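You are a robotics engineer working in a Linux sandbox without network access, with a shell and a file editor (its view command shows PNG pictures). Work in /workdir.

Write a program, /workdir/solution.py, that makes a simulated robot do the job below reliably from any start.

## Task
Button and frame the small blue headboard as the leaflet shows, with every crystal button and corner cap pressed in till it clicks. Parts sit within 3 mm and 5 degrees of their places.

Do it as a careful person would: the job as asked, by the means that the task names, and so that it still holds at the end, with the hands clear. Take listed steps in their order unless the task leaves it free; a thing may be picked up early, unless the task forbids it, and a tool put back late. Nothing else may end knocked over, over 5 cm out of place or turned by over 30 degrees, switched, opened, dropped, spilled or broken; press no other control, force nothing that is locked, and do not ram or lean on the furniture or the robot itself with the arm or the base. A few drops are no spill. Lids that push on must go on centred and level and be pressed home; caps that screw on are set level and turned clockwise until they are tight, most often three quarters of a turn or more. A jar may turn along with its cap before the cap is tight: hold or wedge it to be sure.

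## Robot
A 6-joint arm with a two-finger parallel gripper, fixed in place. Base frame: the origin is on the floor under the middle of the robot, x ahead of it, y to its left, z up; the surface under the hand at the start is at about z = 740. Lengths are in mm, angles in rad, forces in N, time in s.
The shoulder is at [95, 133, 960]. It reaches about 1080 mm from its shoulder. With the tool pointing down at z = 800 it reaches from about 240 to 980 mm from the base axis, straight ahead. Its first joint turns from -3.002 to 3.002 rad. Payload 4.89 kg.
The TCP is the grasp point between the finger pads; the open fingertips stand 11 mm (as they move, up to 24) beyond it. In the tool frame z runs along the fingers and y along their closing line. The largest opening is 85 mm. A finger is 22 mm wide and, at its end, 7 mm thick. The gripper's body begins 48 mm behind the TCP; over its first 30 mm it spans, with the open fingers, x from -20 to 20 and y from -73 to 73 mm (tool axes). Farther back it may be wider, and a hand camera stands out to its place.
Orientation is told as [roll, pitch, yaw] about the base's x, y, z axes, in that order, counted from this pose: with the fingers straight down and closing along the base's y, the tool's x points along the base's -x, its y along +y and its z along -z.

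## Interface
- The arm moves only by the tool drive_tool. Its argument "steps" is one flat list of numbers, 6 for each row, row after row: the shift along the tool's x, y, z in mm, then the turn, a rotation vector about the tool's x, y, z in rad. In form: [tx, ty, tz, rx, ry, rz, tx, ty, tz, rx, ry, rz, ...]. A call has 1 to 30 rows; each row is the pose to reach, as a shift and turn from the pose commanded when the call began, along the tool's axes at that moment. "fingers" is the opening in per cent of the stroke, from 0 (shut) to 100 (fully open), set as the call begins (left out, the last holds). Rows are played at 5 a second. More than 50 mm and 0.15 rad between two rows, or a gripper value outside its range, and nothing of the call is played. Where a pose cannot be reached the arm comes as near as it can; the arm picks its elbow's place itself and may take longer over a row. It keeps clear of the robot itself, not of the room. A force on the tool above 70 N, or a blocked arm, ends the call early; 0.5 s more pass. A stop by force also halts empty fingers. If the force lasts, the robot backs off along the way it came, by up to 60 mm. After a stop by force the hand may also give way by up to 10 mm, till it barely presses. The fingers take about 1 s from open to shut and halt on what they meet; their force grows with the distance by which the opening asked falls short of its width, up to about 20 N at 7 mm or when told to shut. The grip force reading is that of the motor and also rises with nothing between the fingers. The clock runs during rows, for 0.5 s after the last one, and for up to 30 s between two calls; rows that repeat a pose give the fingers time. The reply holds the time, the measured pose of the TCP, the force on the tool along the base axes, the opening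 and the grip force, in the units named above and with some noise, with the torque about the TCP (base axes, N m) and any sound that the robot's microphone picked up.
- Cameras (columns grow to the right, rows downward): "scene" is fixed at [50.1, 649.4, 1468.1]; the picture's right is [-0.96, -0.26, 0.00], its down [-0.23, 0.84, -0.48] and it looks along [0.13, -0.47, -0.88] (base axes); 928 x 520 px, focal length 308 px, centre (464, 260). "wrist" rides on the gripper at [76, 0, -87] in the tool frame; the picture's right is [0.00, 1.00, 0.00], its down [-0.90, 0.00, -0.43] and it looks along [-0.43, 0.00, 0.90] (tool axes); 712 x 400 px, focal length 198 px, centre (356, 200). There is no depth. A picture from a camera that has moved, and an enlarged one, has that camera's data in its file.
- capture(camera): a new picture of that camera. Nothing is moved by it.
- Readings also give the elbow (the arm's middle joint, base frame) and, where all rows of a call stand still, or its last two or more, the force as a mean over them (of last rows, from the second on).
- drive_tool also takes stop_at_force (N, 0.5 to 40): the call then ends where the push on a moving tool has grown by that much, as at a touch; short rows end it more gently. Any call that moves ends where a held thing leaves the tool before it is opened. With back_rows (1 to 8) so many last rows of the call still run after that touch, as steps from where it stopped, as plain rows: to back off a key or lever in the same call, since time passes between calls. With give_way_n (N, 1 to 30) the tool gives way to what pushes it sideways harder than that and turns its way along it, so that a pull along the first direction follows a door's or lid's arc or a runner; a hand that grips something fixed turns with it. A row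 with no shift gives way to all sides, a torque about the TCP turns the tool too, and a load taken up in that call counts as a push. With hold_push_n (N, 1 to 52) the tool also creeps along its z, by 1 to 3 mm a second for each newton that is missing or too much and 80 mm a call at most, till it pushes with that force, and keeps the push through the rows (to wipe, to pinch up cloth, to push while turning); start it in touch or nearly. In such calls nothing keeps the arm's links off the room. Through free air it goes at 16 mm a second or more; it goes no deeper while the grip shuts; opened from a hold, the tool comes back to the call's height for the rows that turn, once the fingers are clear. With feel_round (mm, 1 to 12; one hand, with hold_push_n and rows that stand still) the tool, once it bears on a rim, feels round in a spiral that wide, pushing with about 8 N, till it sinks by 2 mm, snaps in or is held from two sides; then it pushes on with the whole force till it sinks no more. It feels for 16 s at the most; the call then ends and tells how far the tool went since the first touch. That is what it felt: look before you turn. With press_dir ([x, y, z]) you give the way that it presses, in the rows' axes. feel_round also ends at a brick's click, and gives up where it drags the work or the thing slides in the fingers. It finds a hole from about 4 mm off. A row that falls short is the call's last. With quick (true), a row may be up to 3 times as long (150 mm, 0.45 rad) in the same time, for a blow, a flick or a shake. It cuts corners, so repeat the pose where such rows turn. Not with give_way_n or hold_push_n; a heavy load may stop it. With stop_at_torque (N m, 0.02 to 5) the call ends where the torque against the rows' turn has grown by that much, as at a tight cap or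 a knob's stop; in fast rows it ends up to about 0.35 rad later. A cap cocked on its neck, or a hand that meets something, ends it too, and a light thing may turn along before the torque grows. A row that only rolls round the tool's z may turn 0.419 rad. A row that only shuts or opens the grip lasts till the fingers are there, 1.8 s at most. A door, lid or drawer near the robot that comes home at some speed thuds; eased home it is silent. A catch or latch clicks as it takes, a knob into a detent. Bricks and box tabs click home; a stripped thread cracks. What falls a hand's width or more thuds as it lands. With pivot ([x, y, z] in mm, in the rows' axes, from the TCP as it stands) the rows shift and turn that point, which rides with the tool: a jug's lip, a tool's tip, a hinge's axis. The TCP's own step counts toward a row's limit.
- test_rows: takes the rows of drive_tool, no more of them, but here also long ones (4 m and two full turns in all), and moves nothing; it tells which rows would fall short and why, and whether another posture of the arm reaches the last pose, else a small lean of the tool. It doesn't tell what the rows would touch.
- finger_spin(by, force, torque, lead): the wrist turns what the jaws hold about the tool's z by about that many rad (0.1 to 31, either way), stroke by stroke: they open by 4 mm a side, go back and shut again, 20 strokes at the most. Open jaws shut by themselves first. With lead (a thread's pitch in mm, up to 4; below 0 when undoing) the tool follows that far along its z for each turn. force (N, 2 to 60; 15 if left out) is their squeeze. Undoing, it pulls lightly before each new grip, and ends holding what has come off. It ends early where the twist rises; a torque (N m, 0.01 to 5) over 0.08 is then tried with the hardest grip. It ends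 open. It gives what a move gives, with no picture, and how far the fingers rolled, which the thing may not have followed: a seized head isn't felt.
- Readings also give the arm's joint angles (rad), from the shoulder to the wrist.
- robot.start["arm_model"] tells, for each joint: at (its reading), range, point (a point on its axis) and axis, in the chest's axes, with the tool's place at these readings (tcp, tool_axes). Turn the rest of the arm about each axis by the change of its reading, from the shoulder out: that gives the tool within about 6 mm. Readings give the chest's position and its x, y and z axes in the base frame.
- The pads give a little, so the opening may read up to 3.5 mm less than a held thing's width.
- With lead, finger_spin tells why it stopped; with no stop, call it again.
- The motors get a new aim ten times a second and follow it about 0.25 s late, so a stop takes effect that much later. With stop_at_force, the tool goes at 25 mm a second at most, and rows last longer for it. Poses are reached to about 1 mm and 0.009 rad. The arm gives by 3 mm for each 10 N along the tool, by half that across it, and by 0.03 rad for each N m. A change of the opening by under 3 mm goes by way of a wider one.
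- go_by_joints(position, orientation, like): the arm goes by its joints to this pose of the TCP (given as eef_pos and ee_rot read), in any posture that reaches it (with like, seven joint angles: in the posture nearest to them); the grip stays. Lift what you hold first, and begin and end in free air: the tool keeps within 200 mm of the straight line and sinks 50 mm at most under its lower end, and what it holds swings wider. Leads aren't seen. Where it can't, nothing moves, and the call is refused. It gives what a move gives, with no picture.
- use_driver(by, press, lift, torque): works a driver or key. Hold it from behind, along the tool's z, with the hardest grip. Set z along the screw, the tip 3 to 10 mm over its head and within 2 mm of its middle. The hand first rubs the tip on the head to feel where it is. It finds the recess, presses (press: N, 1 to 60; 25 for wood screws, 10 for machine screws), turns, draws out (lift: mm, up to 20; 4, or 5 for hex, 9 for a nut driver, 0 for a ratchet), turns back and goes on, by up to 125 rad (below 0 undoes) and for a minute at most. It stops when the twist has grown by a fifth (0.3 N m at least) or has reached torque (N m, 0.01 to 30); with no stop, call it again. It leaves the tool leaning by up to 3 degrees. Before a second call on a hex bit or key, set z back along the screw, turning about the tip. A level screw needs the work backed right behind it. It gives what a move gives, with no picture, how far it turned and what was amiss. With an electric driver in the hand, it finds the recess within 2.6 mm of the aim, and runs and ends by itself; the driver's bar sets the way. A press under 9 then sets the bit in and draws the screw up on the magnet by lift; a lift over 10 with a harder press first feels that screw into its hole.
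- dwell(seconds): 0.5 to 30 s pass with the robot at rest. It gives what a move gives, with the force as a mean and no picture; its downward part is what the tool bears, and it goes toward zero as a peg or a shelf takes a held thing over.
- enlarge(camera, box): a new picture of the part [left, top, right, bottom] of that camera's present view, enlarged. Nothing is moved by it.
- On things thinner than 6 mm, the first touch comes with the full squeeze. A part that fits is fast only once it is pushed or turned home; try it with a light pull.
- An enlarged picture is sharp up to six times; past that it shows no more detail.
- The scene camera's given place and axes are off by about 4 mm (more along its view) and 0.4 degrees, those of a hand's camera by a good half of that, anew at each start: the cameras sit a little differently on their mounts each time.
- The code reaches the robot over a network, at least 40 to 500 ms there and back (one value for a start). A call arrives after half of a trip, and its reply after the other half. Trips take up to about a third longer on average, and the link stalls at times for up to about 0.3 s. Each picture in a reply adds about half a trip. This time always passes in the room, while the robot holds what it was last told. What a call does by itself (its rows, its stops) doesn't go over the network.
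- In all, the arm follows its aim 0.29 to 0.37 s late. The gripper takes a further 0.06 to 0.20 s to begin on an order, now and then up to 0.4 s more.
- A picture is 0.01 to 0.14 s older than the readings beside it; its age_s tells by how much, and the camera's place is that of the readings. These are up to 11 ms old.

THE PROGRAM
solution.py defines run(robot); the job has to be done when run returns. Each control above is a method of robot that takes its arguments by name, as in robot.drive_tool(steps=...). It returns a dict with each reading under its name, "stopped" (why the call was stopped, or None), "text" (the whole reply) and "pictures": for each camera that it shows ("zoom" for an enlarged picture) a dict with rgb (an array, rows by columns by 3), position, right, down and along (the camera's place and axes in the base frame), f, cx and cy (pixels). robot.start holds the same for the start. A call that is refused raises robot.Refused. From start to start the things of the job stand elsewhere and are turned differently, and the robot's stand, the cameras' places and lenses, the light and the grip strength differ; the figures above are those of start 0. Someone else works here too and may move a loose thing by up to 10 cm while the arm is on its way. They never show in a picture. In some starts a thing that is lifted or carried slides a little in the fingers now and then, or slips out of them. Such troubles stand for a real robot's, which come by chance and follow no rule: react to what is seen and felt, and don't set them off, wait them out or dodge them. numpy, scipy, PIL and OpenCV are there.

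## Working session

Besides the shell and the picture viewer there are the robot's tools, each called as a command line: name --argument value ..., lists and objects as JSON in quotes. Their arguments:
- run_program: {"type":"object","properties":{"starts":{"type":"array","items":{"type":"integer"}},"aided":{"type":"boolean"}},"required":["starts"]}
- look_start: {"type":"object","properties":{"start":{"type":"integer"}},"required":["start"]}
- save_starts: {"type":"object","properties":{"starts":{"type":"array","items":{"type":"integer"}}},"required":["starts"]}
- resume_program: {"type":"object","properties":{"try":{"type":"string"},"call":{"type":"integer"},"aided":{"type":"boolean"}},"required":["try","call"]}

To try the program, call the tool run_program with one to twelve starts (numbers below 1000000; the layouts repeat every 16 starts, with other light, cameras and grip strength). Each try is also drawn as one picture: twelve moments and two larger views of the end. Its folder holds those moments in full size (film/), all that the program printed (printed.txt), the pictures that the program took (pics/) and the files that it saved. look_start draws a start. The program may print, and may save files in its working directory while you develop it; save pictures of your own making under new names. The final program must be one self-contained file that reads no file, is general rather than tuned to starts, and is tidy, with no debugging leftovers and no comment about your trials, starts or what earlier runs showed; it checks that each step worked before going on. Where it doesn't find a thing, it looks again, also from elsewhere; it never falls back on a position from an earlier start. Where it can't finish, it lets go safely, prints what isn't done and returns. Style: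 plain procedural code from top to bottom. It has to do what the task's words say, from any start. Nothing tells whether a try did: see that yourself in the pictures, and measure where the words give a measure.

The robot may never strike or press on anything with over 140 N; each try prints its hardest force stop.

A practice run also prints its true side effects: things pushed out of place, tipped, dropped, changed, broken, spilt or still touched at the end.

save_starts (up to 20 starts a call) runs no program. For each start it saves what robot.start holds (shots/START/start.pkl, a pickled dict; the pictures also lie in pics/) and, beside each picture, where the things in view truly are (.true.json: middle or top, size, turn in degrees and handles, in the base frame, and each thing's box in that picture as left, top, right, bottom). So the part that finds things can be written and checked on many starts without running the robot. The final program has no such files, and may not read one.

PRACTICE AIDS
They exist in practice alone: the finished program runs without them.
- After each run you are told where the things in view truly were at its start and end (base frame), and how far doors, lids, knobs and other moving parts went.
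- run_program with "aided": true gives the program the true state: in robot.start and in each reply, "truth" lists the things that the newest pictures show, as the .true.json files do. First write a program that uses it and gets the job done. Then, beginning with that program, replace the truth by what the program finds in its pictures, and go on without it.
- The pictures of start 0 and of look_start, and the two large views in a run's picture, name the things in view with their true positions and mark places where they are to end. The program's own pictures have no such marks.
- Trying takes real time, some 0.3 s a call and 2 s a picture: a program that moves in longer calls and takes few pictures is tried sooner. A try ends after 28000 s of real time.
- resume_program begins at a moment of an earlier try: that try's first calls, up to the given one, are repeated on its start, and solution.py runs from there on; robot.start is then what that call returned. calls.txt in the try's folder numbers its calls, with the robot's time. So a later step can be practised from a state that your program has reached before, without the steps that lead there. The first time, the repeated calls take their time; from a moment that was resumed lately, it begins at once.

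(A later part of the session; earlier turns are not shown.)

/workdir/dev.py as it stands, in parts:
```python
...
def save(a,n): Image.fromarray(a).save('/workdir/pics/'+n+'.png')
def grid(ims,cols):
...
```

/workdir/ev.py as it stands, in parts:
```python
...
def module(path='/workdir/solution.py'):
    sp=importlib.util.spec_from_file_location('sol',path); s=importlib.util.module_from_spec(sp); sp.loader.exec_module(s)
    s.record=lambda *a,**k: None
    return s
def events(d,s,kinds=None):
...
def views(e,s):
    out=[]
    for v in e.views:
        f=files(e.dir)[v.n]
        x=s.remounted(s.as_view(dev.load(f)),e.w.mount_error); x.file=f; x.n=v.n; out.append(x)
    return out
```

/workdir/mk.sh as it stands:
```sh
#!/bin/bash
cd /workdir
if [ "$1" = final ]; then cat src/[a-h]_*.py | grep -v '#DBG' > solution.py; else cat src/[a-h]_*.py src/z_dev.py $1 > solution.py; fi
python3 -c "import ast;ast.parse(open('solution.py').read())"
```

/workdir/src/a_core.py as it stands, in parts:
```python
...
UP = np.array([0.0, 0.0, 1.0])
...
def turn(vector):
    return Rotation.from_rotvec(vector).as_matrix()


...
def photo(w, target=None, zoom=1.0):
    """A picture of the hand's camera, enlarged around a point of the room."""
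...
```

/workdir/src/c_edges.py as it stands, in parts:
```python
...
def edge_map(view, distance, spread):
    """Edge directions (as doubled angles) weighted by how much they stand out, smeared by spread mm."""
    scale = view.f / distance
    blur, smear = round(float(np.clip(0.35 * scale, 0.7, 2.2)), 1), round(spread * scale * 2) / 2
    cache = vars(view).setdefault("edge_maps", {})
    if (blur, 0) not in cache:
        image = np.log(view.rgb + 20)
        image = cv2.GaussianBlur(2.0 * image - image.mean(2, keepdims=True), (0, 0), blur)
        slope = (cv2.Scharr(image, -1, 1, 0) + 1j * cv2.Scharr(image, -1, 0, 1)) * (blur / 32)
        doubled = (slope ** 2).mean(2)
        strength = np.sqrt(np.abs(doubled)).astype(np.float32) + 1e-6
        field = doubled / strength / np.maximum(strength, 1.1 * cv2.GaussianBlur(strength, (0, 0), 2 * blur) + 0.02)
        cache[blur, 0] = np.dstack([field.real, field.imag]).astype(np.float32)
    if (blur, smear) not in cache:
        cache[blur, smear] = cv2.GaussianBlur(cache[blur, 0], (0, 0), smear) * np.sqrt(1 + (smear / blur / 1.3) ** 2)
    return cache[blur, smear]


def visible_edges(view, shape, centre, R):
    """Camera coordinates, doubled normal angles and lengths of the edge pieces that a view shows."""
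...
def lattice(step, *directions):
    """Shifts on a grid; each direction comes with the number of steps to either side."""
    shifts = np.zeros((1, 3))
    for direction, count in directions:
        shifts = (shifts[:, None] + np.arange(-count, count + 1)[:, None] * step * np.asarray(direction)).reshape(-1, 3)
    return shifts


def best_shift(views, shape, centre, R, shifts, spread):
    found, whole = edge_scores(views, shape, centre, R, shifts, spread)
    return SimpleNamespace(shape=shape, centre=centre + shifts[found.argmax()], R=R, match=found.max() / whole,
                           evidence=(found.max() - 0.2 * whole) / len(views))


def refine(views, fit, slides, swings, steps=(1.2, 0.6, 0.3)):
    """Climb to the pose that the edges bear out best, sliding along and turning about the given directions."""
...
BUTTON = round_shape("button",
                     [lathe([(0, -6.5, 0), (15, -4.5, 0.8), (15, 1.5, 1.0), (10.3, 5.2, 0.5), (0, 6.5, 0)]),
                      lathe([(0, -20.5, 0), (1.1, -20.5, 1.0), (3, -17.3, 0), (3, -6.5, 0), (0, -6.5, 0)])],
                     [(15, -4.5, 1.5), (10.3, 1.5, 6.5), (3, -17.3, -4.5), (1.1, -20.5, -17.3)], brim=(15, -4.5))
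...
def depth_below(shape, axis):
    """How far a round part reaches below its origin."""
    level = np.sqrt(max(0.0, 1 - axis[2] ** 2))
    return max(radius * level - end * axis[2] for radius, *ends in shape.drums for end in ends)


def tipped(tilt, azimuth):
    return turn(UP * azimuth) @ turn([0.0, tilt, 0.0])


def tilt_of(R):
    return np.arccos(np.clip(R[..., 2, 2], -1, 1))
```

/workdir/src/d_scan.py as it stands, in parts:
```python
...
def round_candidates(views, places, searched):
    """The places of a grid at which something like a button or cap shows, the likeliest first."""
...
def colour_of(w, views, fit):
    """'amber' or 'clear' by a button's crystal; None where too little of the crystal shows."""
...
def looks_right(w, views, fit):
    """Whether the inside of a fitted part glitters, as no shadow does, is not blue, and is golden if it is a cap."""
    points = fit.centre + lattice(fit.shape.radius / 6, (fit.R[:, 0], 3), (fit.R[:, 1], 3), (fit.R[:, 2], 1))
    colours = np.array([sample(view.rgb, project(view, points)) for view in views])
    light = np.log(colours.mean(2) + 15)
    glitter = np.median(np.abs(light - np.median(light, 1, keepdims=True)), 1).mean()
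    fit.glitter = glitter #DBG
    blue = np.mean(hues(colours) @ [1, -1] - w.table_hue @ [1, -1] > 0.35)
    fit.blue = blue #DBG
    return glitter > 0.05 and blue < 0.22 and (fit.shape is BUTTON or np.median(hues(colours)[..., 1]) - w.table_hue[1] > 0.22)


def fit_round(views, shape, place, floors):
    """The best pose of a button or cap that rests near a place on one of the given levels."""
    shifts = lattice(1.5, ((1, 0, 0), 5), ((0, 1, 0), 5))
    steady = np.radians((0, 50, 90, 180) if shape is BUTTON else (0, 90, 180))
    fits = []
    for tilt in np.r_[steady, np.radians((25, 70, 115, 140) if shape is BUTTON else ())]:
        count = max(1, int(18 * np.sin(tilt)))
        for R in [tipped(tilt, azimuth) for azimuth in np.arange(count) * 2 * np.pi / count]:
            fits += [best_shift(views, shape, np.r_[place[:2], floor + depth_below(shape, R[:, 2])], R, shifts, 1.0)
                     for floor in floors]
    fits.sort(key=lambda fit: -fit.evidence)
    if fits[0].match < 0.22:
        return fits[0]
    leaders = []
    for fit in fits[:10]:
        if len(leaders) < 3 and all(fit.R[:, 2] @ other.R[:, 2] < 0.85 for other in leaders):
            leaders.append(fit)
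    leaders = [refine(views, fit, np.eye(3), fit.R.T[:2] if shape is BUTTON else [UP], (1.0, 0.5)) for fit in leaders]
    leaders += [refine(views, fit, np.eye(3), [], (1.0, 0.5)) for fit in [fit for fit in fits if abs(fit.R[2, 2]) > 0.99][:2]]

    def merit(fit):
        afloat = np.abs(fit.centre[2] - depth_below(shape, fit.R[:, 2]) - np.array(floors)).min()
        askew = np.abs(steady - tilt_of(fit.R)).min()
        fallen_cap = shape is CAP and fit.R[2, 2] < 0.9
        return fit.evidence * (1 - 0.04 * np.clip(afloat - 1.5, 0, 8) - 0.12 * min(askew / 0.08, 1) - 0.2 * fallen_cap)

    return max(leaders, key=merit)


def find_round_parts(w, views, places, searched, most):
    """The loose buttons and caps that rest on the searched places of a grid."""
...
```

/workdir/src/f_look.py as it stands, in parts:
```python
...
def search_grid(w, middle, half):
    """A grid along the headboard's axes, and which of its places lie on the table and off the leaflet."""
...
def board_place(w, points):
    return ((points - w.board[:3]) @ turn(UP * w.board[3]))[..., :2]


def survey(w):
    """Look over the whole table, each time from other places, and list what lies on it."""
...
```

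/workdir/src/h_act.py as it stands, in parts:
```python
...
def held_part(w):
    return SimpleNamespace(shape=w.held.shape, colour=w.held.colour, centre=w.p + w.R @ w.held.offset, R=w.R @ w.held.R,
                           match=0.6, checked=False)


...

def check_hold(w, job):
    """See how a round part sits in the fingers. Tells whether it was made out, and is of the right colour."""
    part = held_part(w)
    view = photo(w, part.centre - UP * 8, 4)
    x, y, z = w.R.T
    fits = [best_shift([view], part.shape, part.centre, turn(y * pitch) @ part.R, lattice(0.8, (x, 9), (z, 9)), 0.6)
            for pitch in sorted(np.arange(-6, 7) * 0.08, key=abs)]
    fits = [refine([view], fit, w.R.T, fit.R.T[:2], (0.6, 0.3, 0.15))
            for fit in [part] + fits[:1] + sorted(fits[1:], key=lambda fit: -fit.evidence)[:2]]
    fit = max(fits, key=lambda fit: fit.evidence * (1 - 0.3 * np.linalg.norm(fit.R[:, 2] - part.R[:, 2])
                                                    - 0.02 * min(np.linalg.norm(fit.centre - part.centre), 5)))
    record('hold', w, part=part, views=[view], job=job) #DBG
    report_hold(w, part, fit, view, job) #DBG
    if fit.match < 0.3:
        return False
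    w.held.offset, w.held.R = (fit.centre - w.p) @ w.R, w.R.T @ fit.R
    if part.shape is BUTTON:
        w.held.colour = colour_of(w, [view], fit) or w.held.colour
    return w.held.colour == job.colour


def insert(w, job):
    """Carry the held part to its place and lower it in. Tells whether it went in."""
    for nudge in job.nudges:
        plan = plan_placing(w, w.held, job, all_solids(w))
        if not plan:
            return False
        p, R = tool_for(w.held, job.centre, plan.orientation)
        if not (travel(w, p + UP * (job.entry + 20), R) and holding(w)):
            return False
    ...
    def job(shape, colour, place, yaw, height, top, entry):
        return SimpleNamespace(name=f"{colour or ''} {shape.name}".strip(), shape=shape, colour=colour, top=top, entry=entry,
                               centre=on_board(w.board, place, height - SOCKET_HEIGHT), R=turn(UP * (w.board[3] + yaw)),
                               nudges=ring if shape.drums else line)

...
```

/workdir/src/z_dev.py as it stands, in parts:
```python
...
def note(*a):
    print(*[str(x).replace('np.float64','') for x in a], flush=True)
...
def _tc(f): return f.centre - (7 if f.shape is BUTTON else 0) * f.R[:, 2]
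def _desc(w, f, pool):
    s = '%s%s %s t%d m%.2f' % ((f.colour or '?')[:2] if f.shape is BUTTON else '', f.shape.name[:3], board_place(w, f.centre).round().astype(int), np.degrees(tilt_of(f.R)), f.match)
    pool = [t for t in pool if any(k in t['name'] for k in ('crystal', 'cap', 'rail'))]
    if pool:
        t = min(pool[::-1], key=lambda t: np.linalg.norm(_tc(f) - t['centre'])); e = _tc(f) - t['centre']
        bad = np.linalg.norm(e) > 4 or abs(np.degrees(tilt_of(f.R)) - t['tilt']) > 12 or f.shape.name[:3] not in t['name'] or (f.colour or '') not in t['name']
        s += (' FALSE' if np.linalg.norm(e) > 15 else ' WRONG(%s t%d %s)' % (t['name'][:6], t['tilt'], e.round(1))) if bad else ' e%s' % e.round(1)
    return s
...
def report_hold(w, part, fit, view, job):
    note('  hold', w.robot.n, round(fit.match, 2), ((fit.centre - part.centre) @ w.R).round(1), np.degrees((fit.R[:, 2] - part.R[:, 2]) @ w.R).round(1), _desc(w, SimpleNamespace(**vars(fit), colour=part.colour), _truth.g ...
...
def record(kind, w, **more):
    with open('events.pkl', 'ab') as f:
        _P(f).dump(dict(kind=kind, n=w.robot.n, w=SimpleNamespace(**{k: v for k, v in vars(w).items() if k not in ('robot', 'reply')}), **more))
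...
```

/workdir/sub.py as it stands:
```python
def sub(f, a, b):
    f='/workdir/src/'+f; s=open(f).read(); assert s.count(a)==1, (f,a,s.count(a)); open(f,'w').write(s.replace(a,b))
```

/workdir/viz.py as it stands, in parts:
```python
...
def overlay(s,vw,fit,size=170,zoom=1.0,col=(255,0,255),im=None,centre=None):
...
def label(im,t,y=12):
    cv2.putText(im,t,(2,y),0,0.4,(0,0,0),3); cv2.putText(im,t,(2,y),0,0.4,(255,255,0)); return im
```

View /workdir/pics/q7.png

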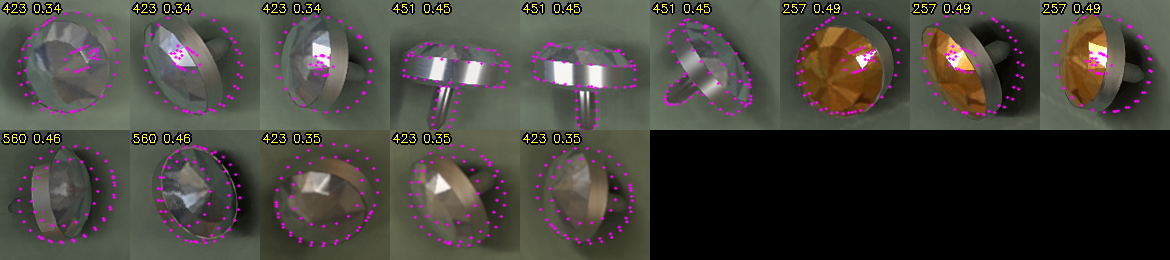

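```bash
cd /workdir && cat > q8.py <<'EOF'
import ev, dev, viz, numpy as np, sys
from types import SimpleNamespace
np.set_printoptions(precision=1,suppress=True)
s=ev.module()
ims=[]
for d,ns in (('runs/012_start11',(423,451)),('runs/011_start6',(257,560)),('runs/012_start0',(423,)),('runs/011_start4',(532,))):
  for e in ev.events(d,s,['look']):
    if e.n in ns:
        V=ev.views(e,s); w=e.w; part=e.part
        places, searched = s.search_grid(w, s.board_place(w, part.centre), (50, 50))
        searched&=(np.linalg.norm((places - part.centre)[..., :2], axis=-1) < 50)
        C=s.round_candidates(V,places,searched)
        t=min(e.truth,key=lambda t:np.linalg.norm(t['centre']-part.centre))
        fits=[s.best_shift(V,s.BUTTON,t['centre']+7*R[:,2],R,s.lattice(1,((1,0,0),2),((0,1,0),2)),1.0) for R in [s.tipped(np.radians(t['tilt']),a) for a in np.arange(36)*np.pi/18]]
        f=max(fits,key=lambda f:f.evidence); g=s.refine(V,f,np.eye(3),f.R.T[:2],(1.0,0.5))
        print(e.n,'true coarse %.2f fine %.2f'%(f.match,g.match),'cands',[(c-g.centre)[:2] for c in C[:6]])
        ims+=[viz.label(viz.overlay(s,v,g,130,1.0),'%d %.2f'%(e.n,g.match)) for v in V]
EOF
python3 q8.py
```

```text
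423 true coarse 0.60 fine 0.55 cands [array([-4.4,  1.1])]
451 true coarse 0.48 fine 0.48 cands [array([6.6, 1.7])]
257 true coarse 0.82 fine 0.81 cands [array([-2.9,  2. ])]
560 true coarse 0.79 fine 0.68 cands [array([ 1. , -0.9])]
423 true coarse 0.62 fine 0.57 cands [array([-4. ,  1.2])]
532 true coarse 0.64 fine 0.57 cands [array([ -3.6, -28.3]), array([-0.1, -3.6]), array([47.6, -5.3])]
```

```bash
cd /workdir && python3 - <<'EOF'
from sub import sub
sub('d_scan.py','''    for tilt in np.r_[steady, np.radians((25, 70, 115, 140) if shape is BUTTON else ())]:
        count = max(1, int(18 * np.sin(tilt)))
''','''    for tilt in np.r_[steady, np.radians((20, 36, 70, 110, 130, 155) if shape is BUTTON else ())]:
        count = max(1, int((32 if shape is BUTTON else 18) * np.sin(tilt)))
''')
sub('d_scan.py','''R, shifts, 1.0)
                     for floor in floors]''','''R, shifts, 1.1)
                     for floor in floors]''')
sub('d_scan.py','for fit in fits[:10]:','for fit in fits[:20]:')
sub('c_edges.py','''    if (blur, smear) not in cache:
        cache[blur, smear] = cv2.GaussianBlur(cache[blur, 0], (0, 0), smear) * np.sqrt(1 + (smear / blur / 1.3) ** 2)
    return cache[blur, smear]''','''    if (blur, smear) not in cache:
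        for old in [key for key in cache if key[1]][:-2]:
            del cache[old]
        gain = np.float32(np.hypot(1, smear / blur / 1.3))
        cache[blur, smear] = cv2.GaussianBlur(cache[blur, 0], (0, 0), smear) * gain
    return cache[blur, smear]''')
EOF
./mk.sh; cat > bl.py <<'EOF'
import ev, dev, viz, numpy as np, sys, glob, time
np.set_printoptions(precision=1,suppress=True)
s=ev.module(); half=int(sys.argv[1]); rng=np.random.default_rng(0); n=0; T=0; ms=[]; fm=[]
for d in sorted(glob.glob('runs/01[1-9]_start*'))[half::2]:
  last=None
  for e in ev.events(d,s,['look']):
    pool=[t for t in e.truth if 'rail' not in t['name'] and np.linalg.norm((t['centre']-e.part.centre)[:2])<25]
    if not pool: continue
    t=min(pool,key=lambda t:np.linalg.norm(t['centre']-e.part.centre))
    if t['tilt']<10 and rng.random()>0.12 or last==t['centre'] and rng.random()>0.2: continue
    last=t['centre']
    V=ev.views(e,s); w=e.w; part=e.part; t0=time.process_time()
    places, searched = s.search_grid(w, s.board_place(w, part.centre), (50, 50))
    found = s.find_round_parts(w, V, places, searched & (np.linalg.norm((places - part.centre)[..., :2], axis=-1) < 50), 6)
    T+=time.process_time()-t0; n+=1
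    f=min(found,key=lambda f:np.linalg.norm(f.centre-t['centre']),default=None)
    r=s._desc(w,f,[t]) if f else 'NONE WRONG'
    ms.append(f.match if f else 0)
    if 'WRONG' in r or 'FALSE' in r or f.match<0.5: print(d,e.n,r)
print(n,T/n,np.percentile(ms,[5,20,50]).round(2).tolist())
EOF
python3 bl.py 0 > o0 2>&1 & python3 bl.py 1 > o1 2>&1; wait; cat o0 o1
```

```text
runs/012_start0 449 NONE WRONG
22 3.0340939348636367 [0.54, 0.58, 0.75]
runs/011_start2 434 ?but [-261 -133] t180 m0.44 WRONG(clear  t50 [-0.1 -2.3  1.5])
runs/011_start6 560 clbut [-272 -130] t40 m0.49 e[-0.7  1.8  0.9]
runs/012_start11 451 NONE WRONG
38 2.8352738493421064 [0.49, 0.6, 0.71]
```

```bash
cd /workdir && cat > q8.py <<'EOF'
import ev, dev, viz, numpy as np, sys
from types import SimpleNamespace
np.set_printoptions(precision=1,suppress=True)
s=ev.module()
ims=[]
ref=s.refine
def spy(V,f,*a):
    g=ref(V,f,*a)
    if f.shape is s.BUTTON: print('     t%d m%.2f e%.0f -> t%d m%.2f e%.0f'%(np.degrees(s.tilt_of(f.R)),f.match,f.evidence,np.degrees(s.tilt_of(g.R)),g.match,g.evidence))
    return g
for d,ns in (('runs/012_start11',(451,)),('runs/011_start2',(434,)),('runs/012_start0',(449,)),('runs/011_start6',(560,))):
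  for e in ev.events(d,s,['look']):
    if e.n in ns:
        V=ev.views(e,s); w=e.w; part=e.part
        places, searched = s.search_grid(w, s.board_place(w, part.centre), (50, 50))
        searched&=(np.linalg.norm((places - part.centre)[..., :2], axis=-1) < 50)
        C=s.round_candidates(V,places,searched)
        t=min(e.truth,key=lambda t:np.linalg.norm(t['centre']-part.centre))
        fits=[s.best_shift(V,s.BUTTON,t['centre']+7*R[:,2],R,s.lattice(1,((1,0,0),2),((0,1,0),2)),1.1) for R in [s.tipped(np.radians(t['tilt']),a) for a in np.arange(36)*np.pi/18]]
        f=max(fits,key=lambda f:f.evidence); g=s.refine(V,f,np.eye(3),f.R.T[:2],(1.0,0.5))
        print(e.n,'true coarse %.2f e%.0f fine %.2f'%(f.match,f.evidence,g.match),g.centre[2]-s.depth_below(s.BUTTON,g.R[:,2])-w.table,'cands',[(c-g.centre)[:2] for c in C[:6]])
        s.refine=spy; h=s.fit_round(V,s.BUTTON,C[0],[w.table]); s.refine=ref; print('   ',h.match,s.looks_right(w,V,h),h.glitter,h.blue)
        ims+=[viz.label(viz.overlay(s,v,g,130,1.0),'%d %.2f'%(e.n,g.match)) for v in V]
dev.save(dev.grid(ims,9),'q7')
EOF
python3 q8.py
```

```text
451 true coarse 0.45 e35 fine 0.48 0.62052608817703 cands [array([6.6, 1.7])]
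     t154 m0.39 e31 -> t149 m0.24 e6
     t154 m0.34 e24 -> t154 m0.22 e3
     t36 m0.32 e20 -> t32 m0.21 e1
     t0 m0.27 e12 -> t0 m0.17 e-6
     t180 m0.24 e7 -> t180 m0.15 e-9
    0.23806875236537017 True 0.16037273 0.0
434 true coarse 0.78 e93 fine 0.56 1.4208145044174216 cands [array([-3.1,  2.3])]
     t180 m0.75 e94 -> t172 m0.48 e47
     t20 m0.66 e78 -> t20 m0.38 e30
     t35 m0.65 e77 -> t29 m0.36 e27
     t180 m0.75 e94 -> t180 m0.44 e41
     t0 m0.62 e74 -> t0 m0.39 e33
    0.44457816965420804 True 0.23099391 0.0
449 true coarse 0.63 e68 fine 0.50 -0.3240612172077135 cands [array([-3. , -2.9])]
     t36 m0.59 e68 -> t28 m0.37 e30
     t50 m0.60 e64 -> t50 m0.51 e51
     t154 m0.54 e58 -> t159 m0.33 e21
     t180 m0.52 e55 -> t180 m0.30 e17
     t0 m0.50 e54 -> t0 m0.34 e25
    0.5148424002457809 True 0.050927877 0.0
560 true coarse 0.79 e98 fine 0.68 0.04179619139165425 cands [array([ 1. , -0.9])]
     t36 m0.73 e93 -> t28 m0.48 e48
     t154 m0.73 e88 -> t159 m0.47 e44
     t36 m0.71 e85 -> t48 m0.66 e76
     t180 m0.68 e82 -> t180 m0.41 e36
     t0 m0.61 e73 -> t0 m0.41 e37
    0.662806615372005 True 0.18579555 0.0
```

```bash
cd /workdir && python3 - <<'EOF'
from sub import sub
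sub('d_scan.py','''    leaders = []
    for fit in fits[:20]:
        if len(leaders) < 3 and all(fit.R[:, 2] @ other.R[:, 2] < 0.85 for other in leaders):
            leaders.append(fit)
''','''    shifts, leaders = lattice(0.7, ((1, 0, 0), 2), ((0, 1, 0), 2), (UP, 1)), []
    for fit in sorted([best_shift(views, shape, fit.centre, fit.R, shifts, 0.4) for fit in fits[:30]], key=lambda fit: -fit.match):
        if len(leaders) < 3 and all(fit.R[:, 2] @ other.R[:, 2] < 0.88 for other in leaders):
            leaders.append(fit)
''')
sub('d_scan.py','''    shifts = lattice(1.5, ((1, 0, 0), 5), ((0, 1, 0), 5))
''','''    shifts = lattice(1.4, ((1, 0, 0), 7), ((0, 1, 0), 7))
    shifts = shifts[np.linalg.norm(shifts, axis=1) < 10]
''')
sub('d_scan.py','R, shifts, 1.1)','R, shifts, 0.9)')
sub('d_scan.py','glitter > 0.05','glitter > 0.035')
sub('d_scan.py','[UP], (1.0, 0.5)) for fit in leaders]','[UP], (0.9, 0.5)) for fit in leaders]')
EOF
./mk.sh; python3 bl.py 0 > o0 2>&1 & python3 bl.py 1 > o1 2>&1; wait; cat o0 o1
```

```text
runs/012_start0 449 clbut [-275  219] t50 m0.48 e[-0.2 -1.2  0.4]
22 2.6680761016818186 [0.56, 0.6, 0.74]
runs/012_start11 451 clbut [-481 -139] t89 m0.46 e[ 1.3 -1.   0.4]
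38 2.2373781629210527 [0.55, 0.6, 0.7]
```

```bash
cd /workdir && python3 - <<'EOF'
from sub import sub
s=open('src/h_act.py').read()
i=s.index('def check_hold'); j=s.index('def insert(')
s=s[:i]+'''def check_hold(w, job):
    """See how a round part sits in the fingers. Tells whether it was made out, and is of the right colour.
    One picture says little of depth, so the part is taken to have slid only downwards unless that fits clearly worse."""
    part = held_part(w)
    views = [photo(w, part.centre - UP * 8, 4)]
    x, y, z = w.R.T
    fit = best_shift(views, part.shape, part.centre, part.R, lattice(0.6, (UP, 12), (y, 3)), 0.5)
    fit = refine(views, fit, [UP, y], [], (0.6, 0.3, 0.15))
    turned = [best_shift(views, part.shape, part.centre + y * (y @ (fit.centre - part.centre)), turn(y * pitch) @ part.R,
                         lattice(0.8, (x, 9), (z, 9)), 0.5) for pitch in np.arange(-7, 8) * 0.07]
    turned = [refine(views, other, w.R.T, [y], (0.6, 0.3, 0.15)) for other in sorted(turned, key=lambda other: -other.match)[:3]]
    turned = max(turned, key=lambda other: other.match)
    note('  hold?', round(fit.match, 2), round(turned.match, 2)) if turned.match > 1.1 * fit.match else None #DBG
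    fit = turned if turned.match > 1.18 * fit.match else fit
    record('hold', w, part=part, views=views, job=job) #DBG
    report_hold(w, part, fit, views[0], job) #DBG
    if fit.match < 0.35:
        return False
    w.held.offset, w.held.R = (fit.centre - w.p) @ w.R * [1, 0, 1], w.R.T @ fit.R
    if part.shape is BUTTON:
        w.held.colour = colour_of(w, views, fit) or w.held.colour
    return w.held.colour == job.colour


'''+s[j:]
open('src/h_act.py','w').write(s)
EOF
./mk.sh; cat > bs.py <<'EOF'
import ev, dev, viz, numpy as np, sys, time, glob, resource
np.set_printoptions(precision=1,suppress=True)
s=ev.module()
for d in sys.argv[1:]:
  for e in list(ev.events(d,s,['survey'])):
    V=ev.views(e,s); w=e.w; t0=time.process_time()
    it=iter(V); s.look_from=lambda *a: [v for v in [next(it,None)] if v]; s.report_survey=lambda w:None
    s.survey(w)
    print(d,e.n,len(V),'t',round(time.process_time()-t0),'MB',resource.getrusage(0).ru_maxrss//1000)
    F=w.loose
    for f in F:
        r=s._desc(w,f,e.truth)
        if 'WRONG' in r or 'FALSE' in r and not (f.shape is s.CAP and f.match>0.8): print('    ',r,'g%.2f'%getattr(f,'glitter',0))
    for t in e.truth:
        c=np.array(t['centre'])
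        if min(np.linalg.norm(s._tc(f)-c) for f in F+w.fixed)>10: print('  MISSED',t['name'],s.board_place(w,c).round(),t['tilt'])
    del V,it
EOF
python3 bs.py runs/012_start{3,4,0,5} > o0 2>&1 & python3 bs.py runs/012_start{9,11,13,14} > o1 2>&1; wait; cat o0 o1
```

```text
runs/012_start3 46 17 t 51 MB 331
     ?but [-510   15] t154 m0.77 WRONG(amber  t0 [-1.1 -2.9  3.1]) g0.22
     cap [ 1 52] t180 m0.52 FALSE g0.34
     cap [31  0] t180 m0.51 FALSE g0.46
     cap [-32   0] t180 m0.48 FALSE g0.41
     ?but [-611  180] t154 m0.32 FALSE g0.11
runs/012_start4 46 17 t 63 MB 363
     cap [ 1 53] t180 m0.51 FALSE g0.34
     clbut [471 205] t16 m0.39 FALSE g0.06
runs/012_start4 717 17 t 61 MB 363
     cap [-180   37] t89 m0.66 FALSE g0.07
runs/012_start0 46 17 t 82 MB 363
     cap [ 1 53] t180 m0.52 FALSE g0.33
     cap [-32   2] t89 m0.48 FALSE g0.34
     clbut [-608  192] t20 m0.32 FALSE g0.09
runs/012_start5 46 17 t 70 MB 363
     cap [ 1 52] t180 m0.55 FALSE g0.28
     cap [-32   0] t180 m0.49 FALSE g0.38
     clbut [337 122] t16 m0.33 FALSE g0.06
     ?but [ 359 -186] t157 m0.32 FALSE g0.04
runs/012_start5 543 17 t 81 MB 363
     clbut [-607  -93] t17 m0.32 FALSE g0.06
runs/012_start9 46 17 t 56 MB 331
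     cap [-112  172] t0 m0.68 FALSE g0.23
     cap [ 0 52] t180 m0.53 FALSE g0.33
     ?but [-608  161] t136 m0.38 FALSE g0.08
     ?but [-612 -152] t154 m0.31 FALSE g0.07
     clbut [345 143] t50 m0.30 FALSE g0.06
runs/012_start11 46 17 t 61 MB 343
     cap [ 0 53] t180 m0.54 FALSE g0.34
     cap [-32   1] t180 m0.50 FALSE g0.46
     cap [31 -2] t180 m0.47 FALSE g0.44
     ?but [-610  170] t154 m0.34 FALSE g0.07
runs/012_start13 46 17 t 70 MB 343
     cap [ 0 52] t180 m0.53 FALSE g0.33
     cap [-32   1] t180 m0.50 FALSE g0.37
     ?but [-422 -167] t180 m0.49 FALSE g0.20
     cap [32 -3] t180 m0.49 FALSE g0.53
     ?but [-451  -75] t180 m0.46 FALSE g0.23
     ?but [-597  204] t101 m0.36 FALSE g0.15
     clbut [330 131] t15 m0.33 FALSE g0.06
runs/012_start14 46 17 t 72 MB 371
     cap [ 0 52] t180 m0.56 FALSE g0.32
     cap [-32   1] t180 m0.51 FALSE g0.40
     clbut [ 595 -233] t107 m0.34 FALSE g0.22
     clbut [-609  180] t43 m0.33 FALSE g0.10
     ?but [ 605 -186] t114 m0.30 FALSE g0.04
```

```bash
cd /workdir && ls && cat mk.sh && wc -l src/*.py && free -m && ps aux | grep -v grep | head -20
```

```text
ba.py
bl.py
bs.py
build.sh
cal3.npy
data.py
dev.py
ev.py
h0.pkl
h1.pkl
lg.py
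lib0.py
mk.sh
mon.txt
o0
o1
p.out
pics
q1.py
q2.py
q3.py
q4.py
q5.py
q6.py
q7.py
q8.py
runs
sheet.py
shots
solution.py
src
start0
sub.py
t1.py
t2.py
t3.py
t4.py
t5.py
t6.py
t7.py
t8.py
viz.py
#!/bin/bash
cd /workdir
if [ "$1" = final ]; then cat src/[a-h]_*.py | grep -v '#DBG' > solution.py; else cat src/[a-h]_*.py src/z_dev.py $1 > solution.py; fi
python3 -c "import ast;ast.parse(open('solution.py').read())"
  214 src/a_core.py
  138 src/b_board.py
  154 src/c_edges.py
  261 src/d_scan.py
  175 src/e_room.py
   83 src/f_look.py
  162 src/g_grasp.py
  328 src/h_act.py
   42 src/x_collect.py
   51 src/x_exp1.py
   83 src/x_exp2.py
   15 src/x_exp3.py
   52 src/z_dev.py
 1758 total
               total        used        free      shared  buff/cache   available
Mem:            3987         387        3483          13         373        3599
Swap:              0           0           0
USER       PID %CPU %MEM    VSZ   RSS TTY      STAT START   TIME COMMAND
root         1  0.8  0.3  67268 12668 ?        S<Ll 17:36   1:46 /process_api --firecracker-init --addr 0.0.0.0:2024 --max-ws-buffer-size 32768 --block-local-connections --log-vsock-port 5002 --control-vsock-port 5001 --listen-vsock-port 2024 --tcp-readiness-only --auth-required
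root         2  0.0  0.0      0     0 ?        S    17:36   0:00 [kthreadd]
root         3  0.0  0.0      0     0 ?        S    17:36   0:00 [pool_workqueue_release]
root         4  0.0  0.0      0     0 ?        I<   17:36   0:00 [kworker/R-rcu_gp]
root         5  0.0  0.0      0     0 ?        I<   17:36   0:00 [kworker/R-sync_wq]
root         6  0.0  0.0      0     0 ?        I<   17:36   0:00 [kworker/R-kvfree_rcu_reclaim]
root         7  0.0  0.0      0     0 ?        I<   17:36   0:00 [kworker/R-slub_flushwq]
root         8  0.0  0.0      0     0 ?        I<   17:36   0:00 [kworker/R-netns]
root        10  0.0  0.0      0     0 ?        I<   17:36   0:00 [kworker/0:0H-events_highpri]
root        13  0.0  0.0      0     0 ?        I<   17:36   0:00 [kworker/R-mm_percpu_wq]
root        14  0.0  0.0      0     0 ?        S    17:36   0:00 [ksoftirqd/0]
root        15  0.0  0.0      0     0 ?        I    17:36   0:07 [rcu_preempt]
root        16  0.0  0.0      0     0 ?        S    17:36   0:00 [rcu_exp_par_gp_kthread_worker/0]
root        17  0.0  0.0      0     0 ?        S    17:36   0:00 [rcu_exp_gp_kthread_worker]
root        18  0.0  0.0      0     0 ?        S    17:36   0:00 [migration/0]
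root        19  0.0  0.0      0     0 ?        I<   17:36   0:00 [kworker/R-vmap_drain]
root        20  0.0  0.0      0     0 ?        I<   17:36   0:00 [kworker/R-vmap_drain_helpers]
root        21  0.0  0.0      0     0 ?        S    17:36   0:00 [cpuhp/0]
root        22  0.0  0.0      0     0 ?        S    17:36   0:00 [cpuhp/1]
```

```bash
cd /workdir && cat src/a_core.py src/b_board.py
```

```text
"""Button and frame the small headboard: amber buttons, clear buttons, long rails, short rails, caps."""
from types import SimpleNamespace

import cv2
import numpy as np
from scipy.optimize import least_squares
from scipy.spatial.transform import Rotation

UP = np.array([0.0, 0.0, 1.0])
TOOL_DOWN = np.diag([-1.0, 1.0, -1.0])
GIVE = np.array([0.15, 0.15, 0.3])      # mm per N along the tool's axes


class Trouble(Exception):
    """A step that cannot be finished."""


# ---------------------------------------------------------------- geometry

def unit(v):
    return v / np.maximum(np.linalg.norm(v, axis=-1, keepdims=True), 1e-9)


def turn(vector):
    return Rotation.from_rotvec(vector).as_matrix()


def heading(angle):
    angle = np.asarray(angle, float)
    return np.stack([np.cos(angle), np.sin(angle), 0 * angle], -1)


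def bearing(v):
    return np.arctan2(v[..., 1], v[..., 0])


def wrap(angle, period=2 * np.pi):
    return (angle + period / 2) % period - period / 2


def hand(yaw, lean=0.0):
    """Tool axes with the jaws level; a positive lean tips the fingers towards the camera's side."""
    return turn(UP * yaw) @ turn([0.0, lean, 0.0]) @ TOOL_DOWN


def tip_reach(opening):
    """How far the fingertips stand beyond the TCP."""
    return np.sqrt(57.1 ** 2 - (opening / 2 - 4.9) ** 2) - 32.5


# ---------------------------------------------------------------- arm

def measure_arm(model, chest):
    """Link lengths of the arm from its joint axes."""
    point = np.array(model["point"])[[0, 1, 3, 4, 5, 6]] + chest
    normal = np.array(model["axis"][1])
    tcp = np.array(model["tcp"]) + chest
    tool_z = np.array(model["tool_axes"][2])

    def in_plane(v):
        return np.linalg.norm(v - normal * (v @ normal))

    tool = (tcp - point[4]) @ tool_z
    wrist = tcp - tool_z * tool
    return SimpleNamespace(base=point[0], upper=in_plane(point[2] - point[1]), fore=in_plane(point[3] - point[2]),
                           side=(wrist - point[0]) @ normal, neck=in_plane(wrist - point[3]), tool=tool,
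                           spin_limit=model["range"][6][1])


def solve_arm(arm, p, R):
    """Posture for tool poses: reach to spare, the last joint's angle and places along the wrist."""
    x, z = R[..., :, 0], R[..., :, 2]
    wrist = p - arm.tool * z
    flat = wrist - arm.base
    swing = bearing(flat) - np.arcsin(np.clip(arm.side / np.hypot(flat[..., 0], flat[..., 1]), -1, 1))
    normal = heading(swing + np.pi / 2)
    out = unit(np.cross(z, normal))
    knuckle = wrist - arm.neck * out
    span = np.linalg.norm(knuckle - arm.side * normal - arm.base, axis=-1)
    spin = np.arctan2(np.sum(np.cross(out, -x) * z, -1), np.sum(-x * out, -1))
    return SimpleNamespace(spare=arm.upper + arm.fore - span, spin=spin, out=out, wrist=wrist, knuckle=knuckle,
                           normal=normal)


def spun(arm, p, z, spin):
    """Tool axes with the given z and the given angle of the last joint."""
    out = solve_arm(arm, p, np.stack([z, z, z], -1)).out
    x = -turn(z * spin) @ out
    return np.stack([x, np.cross(z, x), z], -1)


def take_reading(w, reply):
    w.reply = reply
    w.p = np.array(reply["eef_pos"], float)
    w.R = Rotation.from_euler("xyz", reply["ee_rot"]).as_matrix() @ TOOL_DOWN
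    w.force = np.array(reply["wrist_force"], float)
    w.opening = reply["opening"]
    w.clicked = w.clicked or "snap" in reply["text"] or "click" in reply["text"]
    return reply


def drive(w, poses, opening=None, **options):
    """Play poses given in the base frame as rows; rows count from the commanded pose, which a push shifts."""
    if opening is not None:
        options["fingers"] = float(np.clip(opening / 0.85, 0, 100))
    for first in range(0, len(poses), 30):
        start_p, start_R = (w.p, w.R) if first == 0 else poses[first - 1]
        if first == 0 and np.linalg.norm(w.force) > 5:
            start_p = w.p - w.R @ (GIVE * (w.force @ w.R))
        rows = [np.r_[(p - start_p) @ start_R, Rotation.from_matrix(start_R.T @ R).as_rotvec()]
                for p, R in poses[first:first + 30]]
        reply = take_reading(w, w.robot.drive_tool(steps=[float(v) for v in np.ravel(rows)], **options))
        if reply["stopped"]:
            break
    return reply


def path(w, start, goal, step=40.0, swing=0.13):
    """Poses on a straight line; the tool rolls the way round that its last joint allows."""
    (p0, R0), (p1, R1) = start, goal
    spin0, spin1 = solve_arm(w.arm, p0, R0).spin, solve_arm(w.arm, p1, R1).spin
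    count = max(1, int(np.ceil(np.linalg.norm(p1 - p0) / step)))
    while True:
        poses = []
        for t in np.arange(1, count + 1) / count:
            p = p0 + t * (p1 - p0)
            poses.append((p, spun(w.arm, p, unit(R0[:, 2] + t * (R1[:, 2] - R0[:, 2])), spin0 + t * (spin1 - spin0))))
        turns = Rotation.from_matrix([R0] + [R for _, R in poses])
        largest = (turns[:-1].inv() * turns[1:]).magnitude().max()
        if largest <= swing:
            return poses
        count = int(np.ceil(count * largest / swing * 1.02))


def move(w, p, R=None, step=40.0, swing=0.13, rest=1, **options):
    poses = path(w, (w.p, w.R), (np.asarray(p, float), w.R if R is None else R), step, swing)
    return drive(w, poses + poses[-1:] * rest, **options)


def set_fingers(w, opening):
    return drive(w, [(w.p, w.R)] * 3, opening=opening)


# ---------------------------------------------------------------- pictures

def project(view, points):
    local = (points - view.position) @ view.axes
    return view.centre + view.f * local[..., :2] / np.maximum(local[..., 2:], 1.0)


def sight_lines(view, pixels):
    flat = (np.asarray(pixels, float) - view.centre) / view.f
    return np.concatenate([flat, np.ones_like(flat[..., :1])], -1) @ view.axes.T


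def on_level(view, pixels, z):
    lines = sight_lines(view, pixels)
    return view.position + lines * ((z - view.position[2]) / lines[..., 2:])


def as_view(picture):
    return SimpleNamespace(rgb=np.asarray(picture["rgb"]).astype(np.float32), position=np.array(picture["position"], float),
                           axes=np.stack([picture["right"], picture["down"], picture["along"]], 1).astype(float),
                           f=float(picture["f"]), centre=np.array([picture["cx"], picture["cy"]]) - 0.5)


def remounted(view, error):
    """The view with the camera's mounting error (shift and turn in its own axes) put right."""
    return SimpleNamespace(**{**vars(view), "position": view.position + view.axes @ error[:3],
                              "axes": view.axes @ turn(error[3:6])})


def sample(image, pixels):
    grid = np.asarray(pixels, np.float32)
    flat = grid.reshape(-1, grid.shape[-2], 2) if grid.ndim > 2 else grid[None]
    values = cv2.remap(image, flat[..., 0], flat[..., 1], cv2.INTER_LINEAR, borderMode=cv2.BORDER_REPLICATE)
    return values.reshape(grid.shape[:-1] + image.shape[2:])


def in_picture(view, pixels, border=2):
    height, width = view.rgb.shape[:2]
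    return np.all((pixels >= border) & (pixels < np.array([width, height]) - border), -1)


def photo(w, target=None, zoom=1.0):
    """A picture of the hand's camera, enlarged around a point of the room."""
    lens = w.lens
    if target is None:
        picture = w.robot.capture(camera="wrist")["pictures"]["wrist"]
    else:
        now = SimpleNamespace(position=w.p + w.R @ lens.position, axes=w.R @ lens.axes, f=lens.f, centre=lens.centre)
        size = lens.size / zoom
        corner = np.clip(project(now, np.asarray(target, float)) - size / 2, 0, lens.size - size)
        picture = w.robot.enlarge(camera="wrist", box=[float(v) for v in np.r_[corner, corner + size]])["pictures"]["zoom"]
    view = remounted(as_view(picture), w.mount_error)
    view.n, view.truth = w.robot.n, _truth.get('now') #DBG
    return view


def camera_pose(w, target, R, distance):
    """TCP place from which the camera sees the target clear of the fingers."""
    return target - R @ (w.lens.position + distance * np.array([-0.09, 0.0, 1.0]))


def begin(robot):
    w = SimpleNamespace(robot=robot, mount_error=np.zeros(6), board=None, holder=None, leaflet=None, table_low=None,
                        loose=[], fixed=[], missed=[], held=None, clicked=False, lost=False, surveys=0)
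    take_reading(w, robot.start)
    w.arm = measure_arm(robot.start["arm_model"], np.array(robot.start["chest position"], float))
    view = as_view(robot.start["pictures"]["wrist"])
    w.lens = SimpleNamespace(position=(view.position - w.p) @ w.R, axes=w.R.T @ view.axes, f=view.f, centre=view.centre,
                             size=np.array(view.rgb.shape[1::-1], float))
    return w


# ---------------------------------------------------------------- the headboard

AMBER_SEATS = [(0, 55), (34, 0), (-34, 0), (0, -55)]
CLEAR_SEATS = [(68, 55), (-68, 55), (102, 0), (-102, 0), (68, -55), (-68, -55)]
SOCKETS = np.array(AMBER_SEATS + CLEAR_SEATS, float)
DOWELS = [(-156, -111), (156, -111), (156, 111), (-156, 111)]
SOCKET_HEIGHT = 28.0
TABLE_GUESS = 740.0


def on_board(pose, places, height=0.0):
    """Base coordinates of places on a thing whose pose is (x, y, z, yaw)."""
    places = np.asarray(places, float)
    return (pose[:3] + places[..., :1] * heading(pose[3]) + places[..., 1:2] * heading(pose[3] + np.pi / 2)
            + UP * height)


def spot_cushion(view, z):
    """Rough pose of the blue cushion in a picture, or None."""
    rgb = cv2.GaussianBlur(view.rgb, (0, 0), 1) + 4
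    blue = ((rgb[..., 2] > 1.5 * rgb[..., 0]) & (rgb[..., 2] > 1.2 * rgb[..., 1])).astype(np.uint8)
    blue = cv2.morphologyEx(blue, cv2.MORPH_CLOSE, np.ones((3, 3)))
    best, best_miss = None, 140.0
    for outline in cv2.findContours(blue, cv2.RETR_EXTERNAL, cv2.CHAIN_APPROX_NONE)[0]:
        if len(outline) < 40 or sight_lines(view, outline[:, 0])[:, 2].max() > -0.1:
            continue
        (x, y), (length, width), angle = cv2.minAreaRect(on_level(view, outline[:, 0], z)[:, :2].astype(np.float32))
        if length < width:
            length, width, angle = width, length, angle + 90
        miss = abs(length - 278) + abs(width - 184)
        if miss < best_miss and np.hypot(x, y) < 1100:
            yaw = np.radians(angle)
            yaw += np.pi * (heading(yaw + np.pi / 2)[:2] @ [x, y] < 0)
            best, best_miss = np.array([x, y, z, wrap(yaw)]), miss
    return best


def ring_map(view, middle, half, scale=0.5):
    """Picture of a level square of the room, and how much each place in it looks like a socket's ring."""
    ticks = np.arange(-half, half + scale / 2, scale)
    grid = middle + np.stack(np.broadcast_arrays(ticks[None], ticks[:, None], 0.0), -1)
    pixels = project(view, grid)
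    red = np.log(sample(view.rgb[..., 0], pixels) + 25)
    offsets = np.arange(-9, 9 + scale / 2, scale)
    radius = np.hypot(offsets[None], offsets[:, None])
    zones = [radius < 2.6, (radius > 3.9) & (radius < 5.9), (radius > 7.3) & (radius < 9)]
    hole, ring, cloth = [cv2.filter2D(red, -1, (zone / zone.sum()).astype(np.float32)) for zone in zones]
    return grid, np.minimum(ring - hole, ring - cloth) * in_picture(view, pixels, 10)


def match_sockets(view, pose):
    """Pose of the socket pattern that lies near a rough pose, and how well it matches."""
    grid, likeness = ring_map(view, pose[:3], 190, 1.0)
    likeness = cv2.dilate(np.clip(likeness, 0, 0.7).astype(np.float32), np.ones((3, 3)))
    best = (0.0, pose)
    for yaw in pose[3] + np.arange(-0.2, 0.2, 0.015):
        offsets = np.rint(on_board(np.array([0, 0, 0, yaw]), SOCKETS)[:, :2]).astype(int)
        total = sum(likeness[120 + dy:261 + dy, 120 + dx:261 + dx] for dx, dy in offsets)
        row, column = np.unravel_index(total.argmax(), total.shape)
        if total.max() > best[0]:
            best = (total.max(), np.r_[grid[120 + row, 120 + column], yaw])
    return best


def hole_centre(view, guess, radius, search):
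    """Pixel of the middle of a dark round hole in a level face near the guess, or None."""
    scale = 0.25
    ticks = np.arange(-search, search + scale / 2, scale)
    red = np.log(cv2.GaussianBlur(view.rgb[..., 0], (0, 0), 0.6) + 25)
    around = heading(np.arange(32) * np.pi / 16)
    middles = guess + np.stack(np.broadcast_arrays(ticks[None], ticks[:, None], 0.0), -1).reshape(-1, 1, 3)
    steps = (sample(red, project(view, middles + around * (radius + 0.8)))
             - sample(red, project(view, middles + around * (radius - 0.8))))
    middle = middles[np.clip(steps, -1, 0.5).mean(1).argmax(), 0]
    radii = radius + np.arange(-1.5, 1.55, 0.1)
    pixels = project(view, middle + around[:, None] * radii[:, None])
    if not in_picture(view, pixels).all():
        return None
    slope = np.diff(np.exp(sample(red, pixels)), axis=1).clip(0) ** 2
    rise = sample(red, pixels[:, -6]) - sample(red, pixels[:, 5])
    edge = slope @ (radii[1:] - 0.05) / (slope.sum(1) + 1e-6)
    good = rise > 0.15
    if good.sum() < 22:
        return None
    fit = least_squares(lambda x: around[good, :2] @ x[:2] + x[2] - edge[good], [0, 0, radius], loss="soft_l1", f_scale=0.1)
    return project(view, middle + np.r_[fit.x[:2], 0]) if np.median(np.abs(fit.fun)) < 0.25 else None


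def fit_board(views, pose):
    """The headboard's pose and the camera's mounting error from the sockets seen in several views."""
    seen = []
    for view in views:
        score, rough = match_sockets(view, pose)
        if score < 1.5:
            continue
        for index, guess in enumerate(on_board(rough, SOCKETS)):
            pixel = hole_centre(view, guess, 3.4, 3.0)
            if pixel is not None:
                seen.append((view, index, pixel))
        pose = np.r_[rough[:2], pose[2], rough[3]]

    def misses(x):
        sockets = on_board(x[6:], SOCKETS)
        apart = [project(remounted(view, x), sockets[index]) - pixel for view, index, pixel in seen]
        return np.r_[np.ravel(apart), x[:3] * 0.04, x[3:6] * 25]

    fit = least_squares(misses, np.r_[np.zeros(6), pose], loss="soft_l1", f_scale=0.3, x_scale=[1, 1, 1, 0.005, 0.005, 0.005, 1, 1, 1, 0.005])
    close = np.hypot(*fit.fun[:-6].reshape(-1, 2).T) < 0.8
    print('fit', len(seen), close.sum(), np.median(np.abs(fit.fun)).round(3), fit.x.round(4)) #DBG
    return fit.x[6:], fit.x[:6], close.sum()


def measure_board(w, pose):
    """Measure the headboard from six sides and calibrate the hand's camera on it. Tells whether its sockets showed."""
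    away, views = pose[3] + np.pi / 2, []
    for yaw, lean in ((0, 0.0), (1.45, -0.4), (1.45, 0.12), (-1.45, 0.12), (-1.45, -0.4), (0, -0.5)):
        R = hand(away + yaw, lean)
        move(w, camera_pose(w, pose[:3] - 25 * heading(away), R, 270), R, opening=85, rest=2)
        views.append(photo(w, pose[:3], 2))
    pose, error, count = fit_board(views, pose)
    if count >= 25:
        w.board, w.table, w.mount_error = pose, pose[2] - SOCKET_HEIGHT, error
    return count >= 25


def find_board(w):
    """Find the headboard with the scene camera, or else with the hand's camera from high above."""
    for swing in (None, 0.4, -0.3, 1.1, -1.0):
        if swing is None:
            view = as_view(w.robot.start["pictures"]["scene"])
        else:
            move(w, heading(swing) * 470 + UP * (TABLE_GUESS + 400), hand(swing), opening=85, rest=2)
            view = photo(w)
        pose = spot_cushion(view, TABLE_GUESS + SOCKET_HEIGHT)
        if pose is not None and measure_board(w, pose):
            return
    raise Trouble("the headboard was not found")
```

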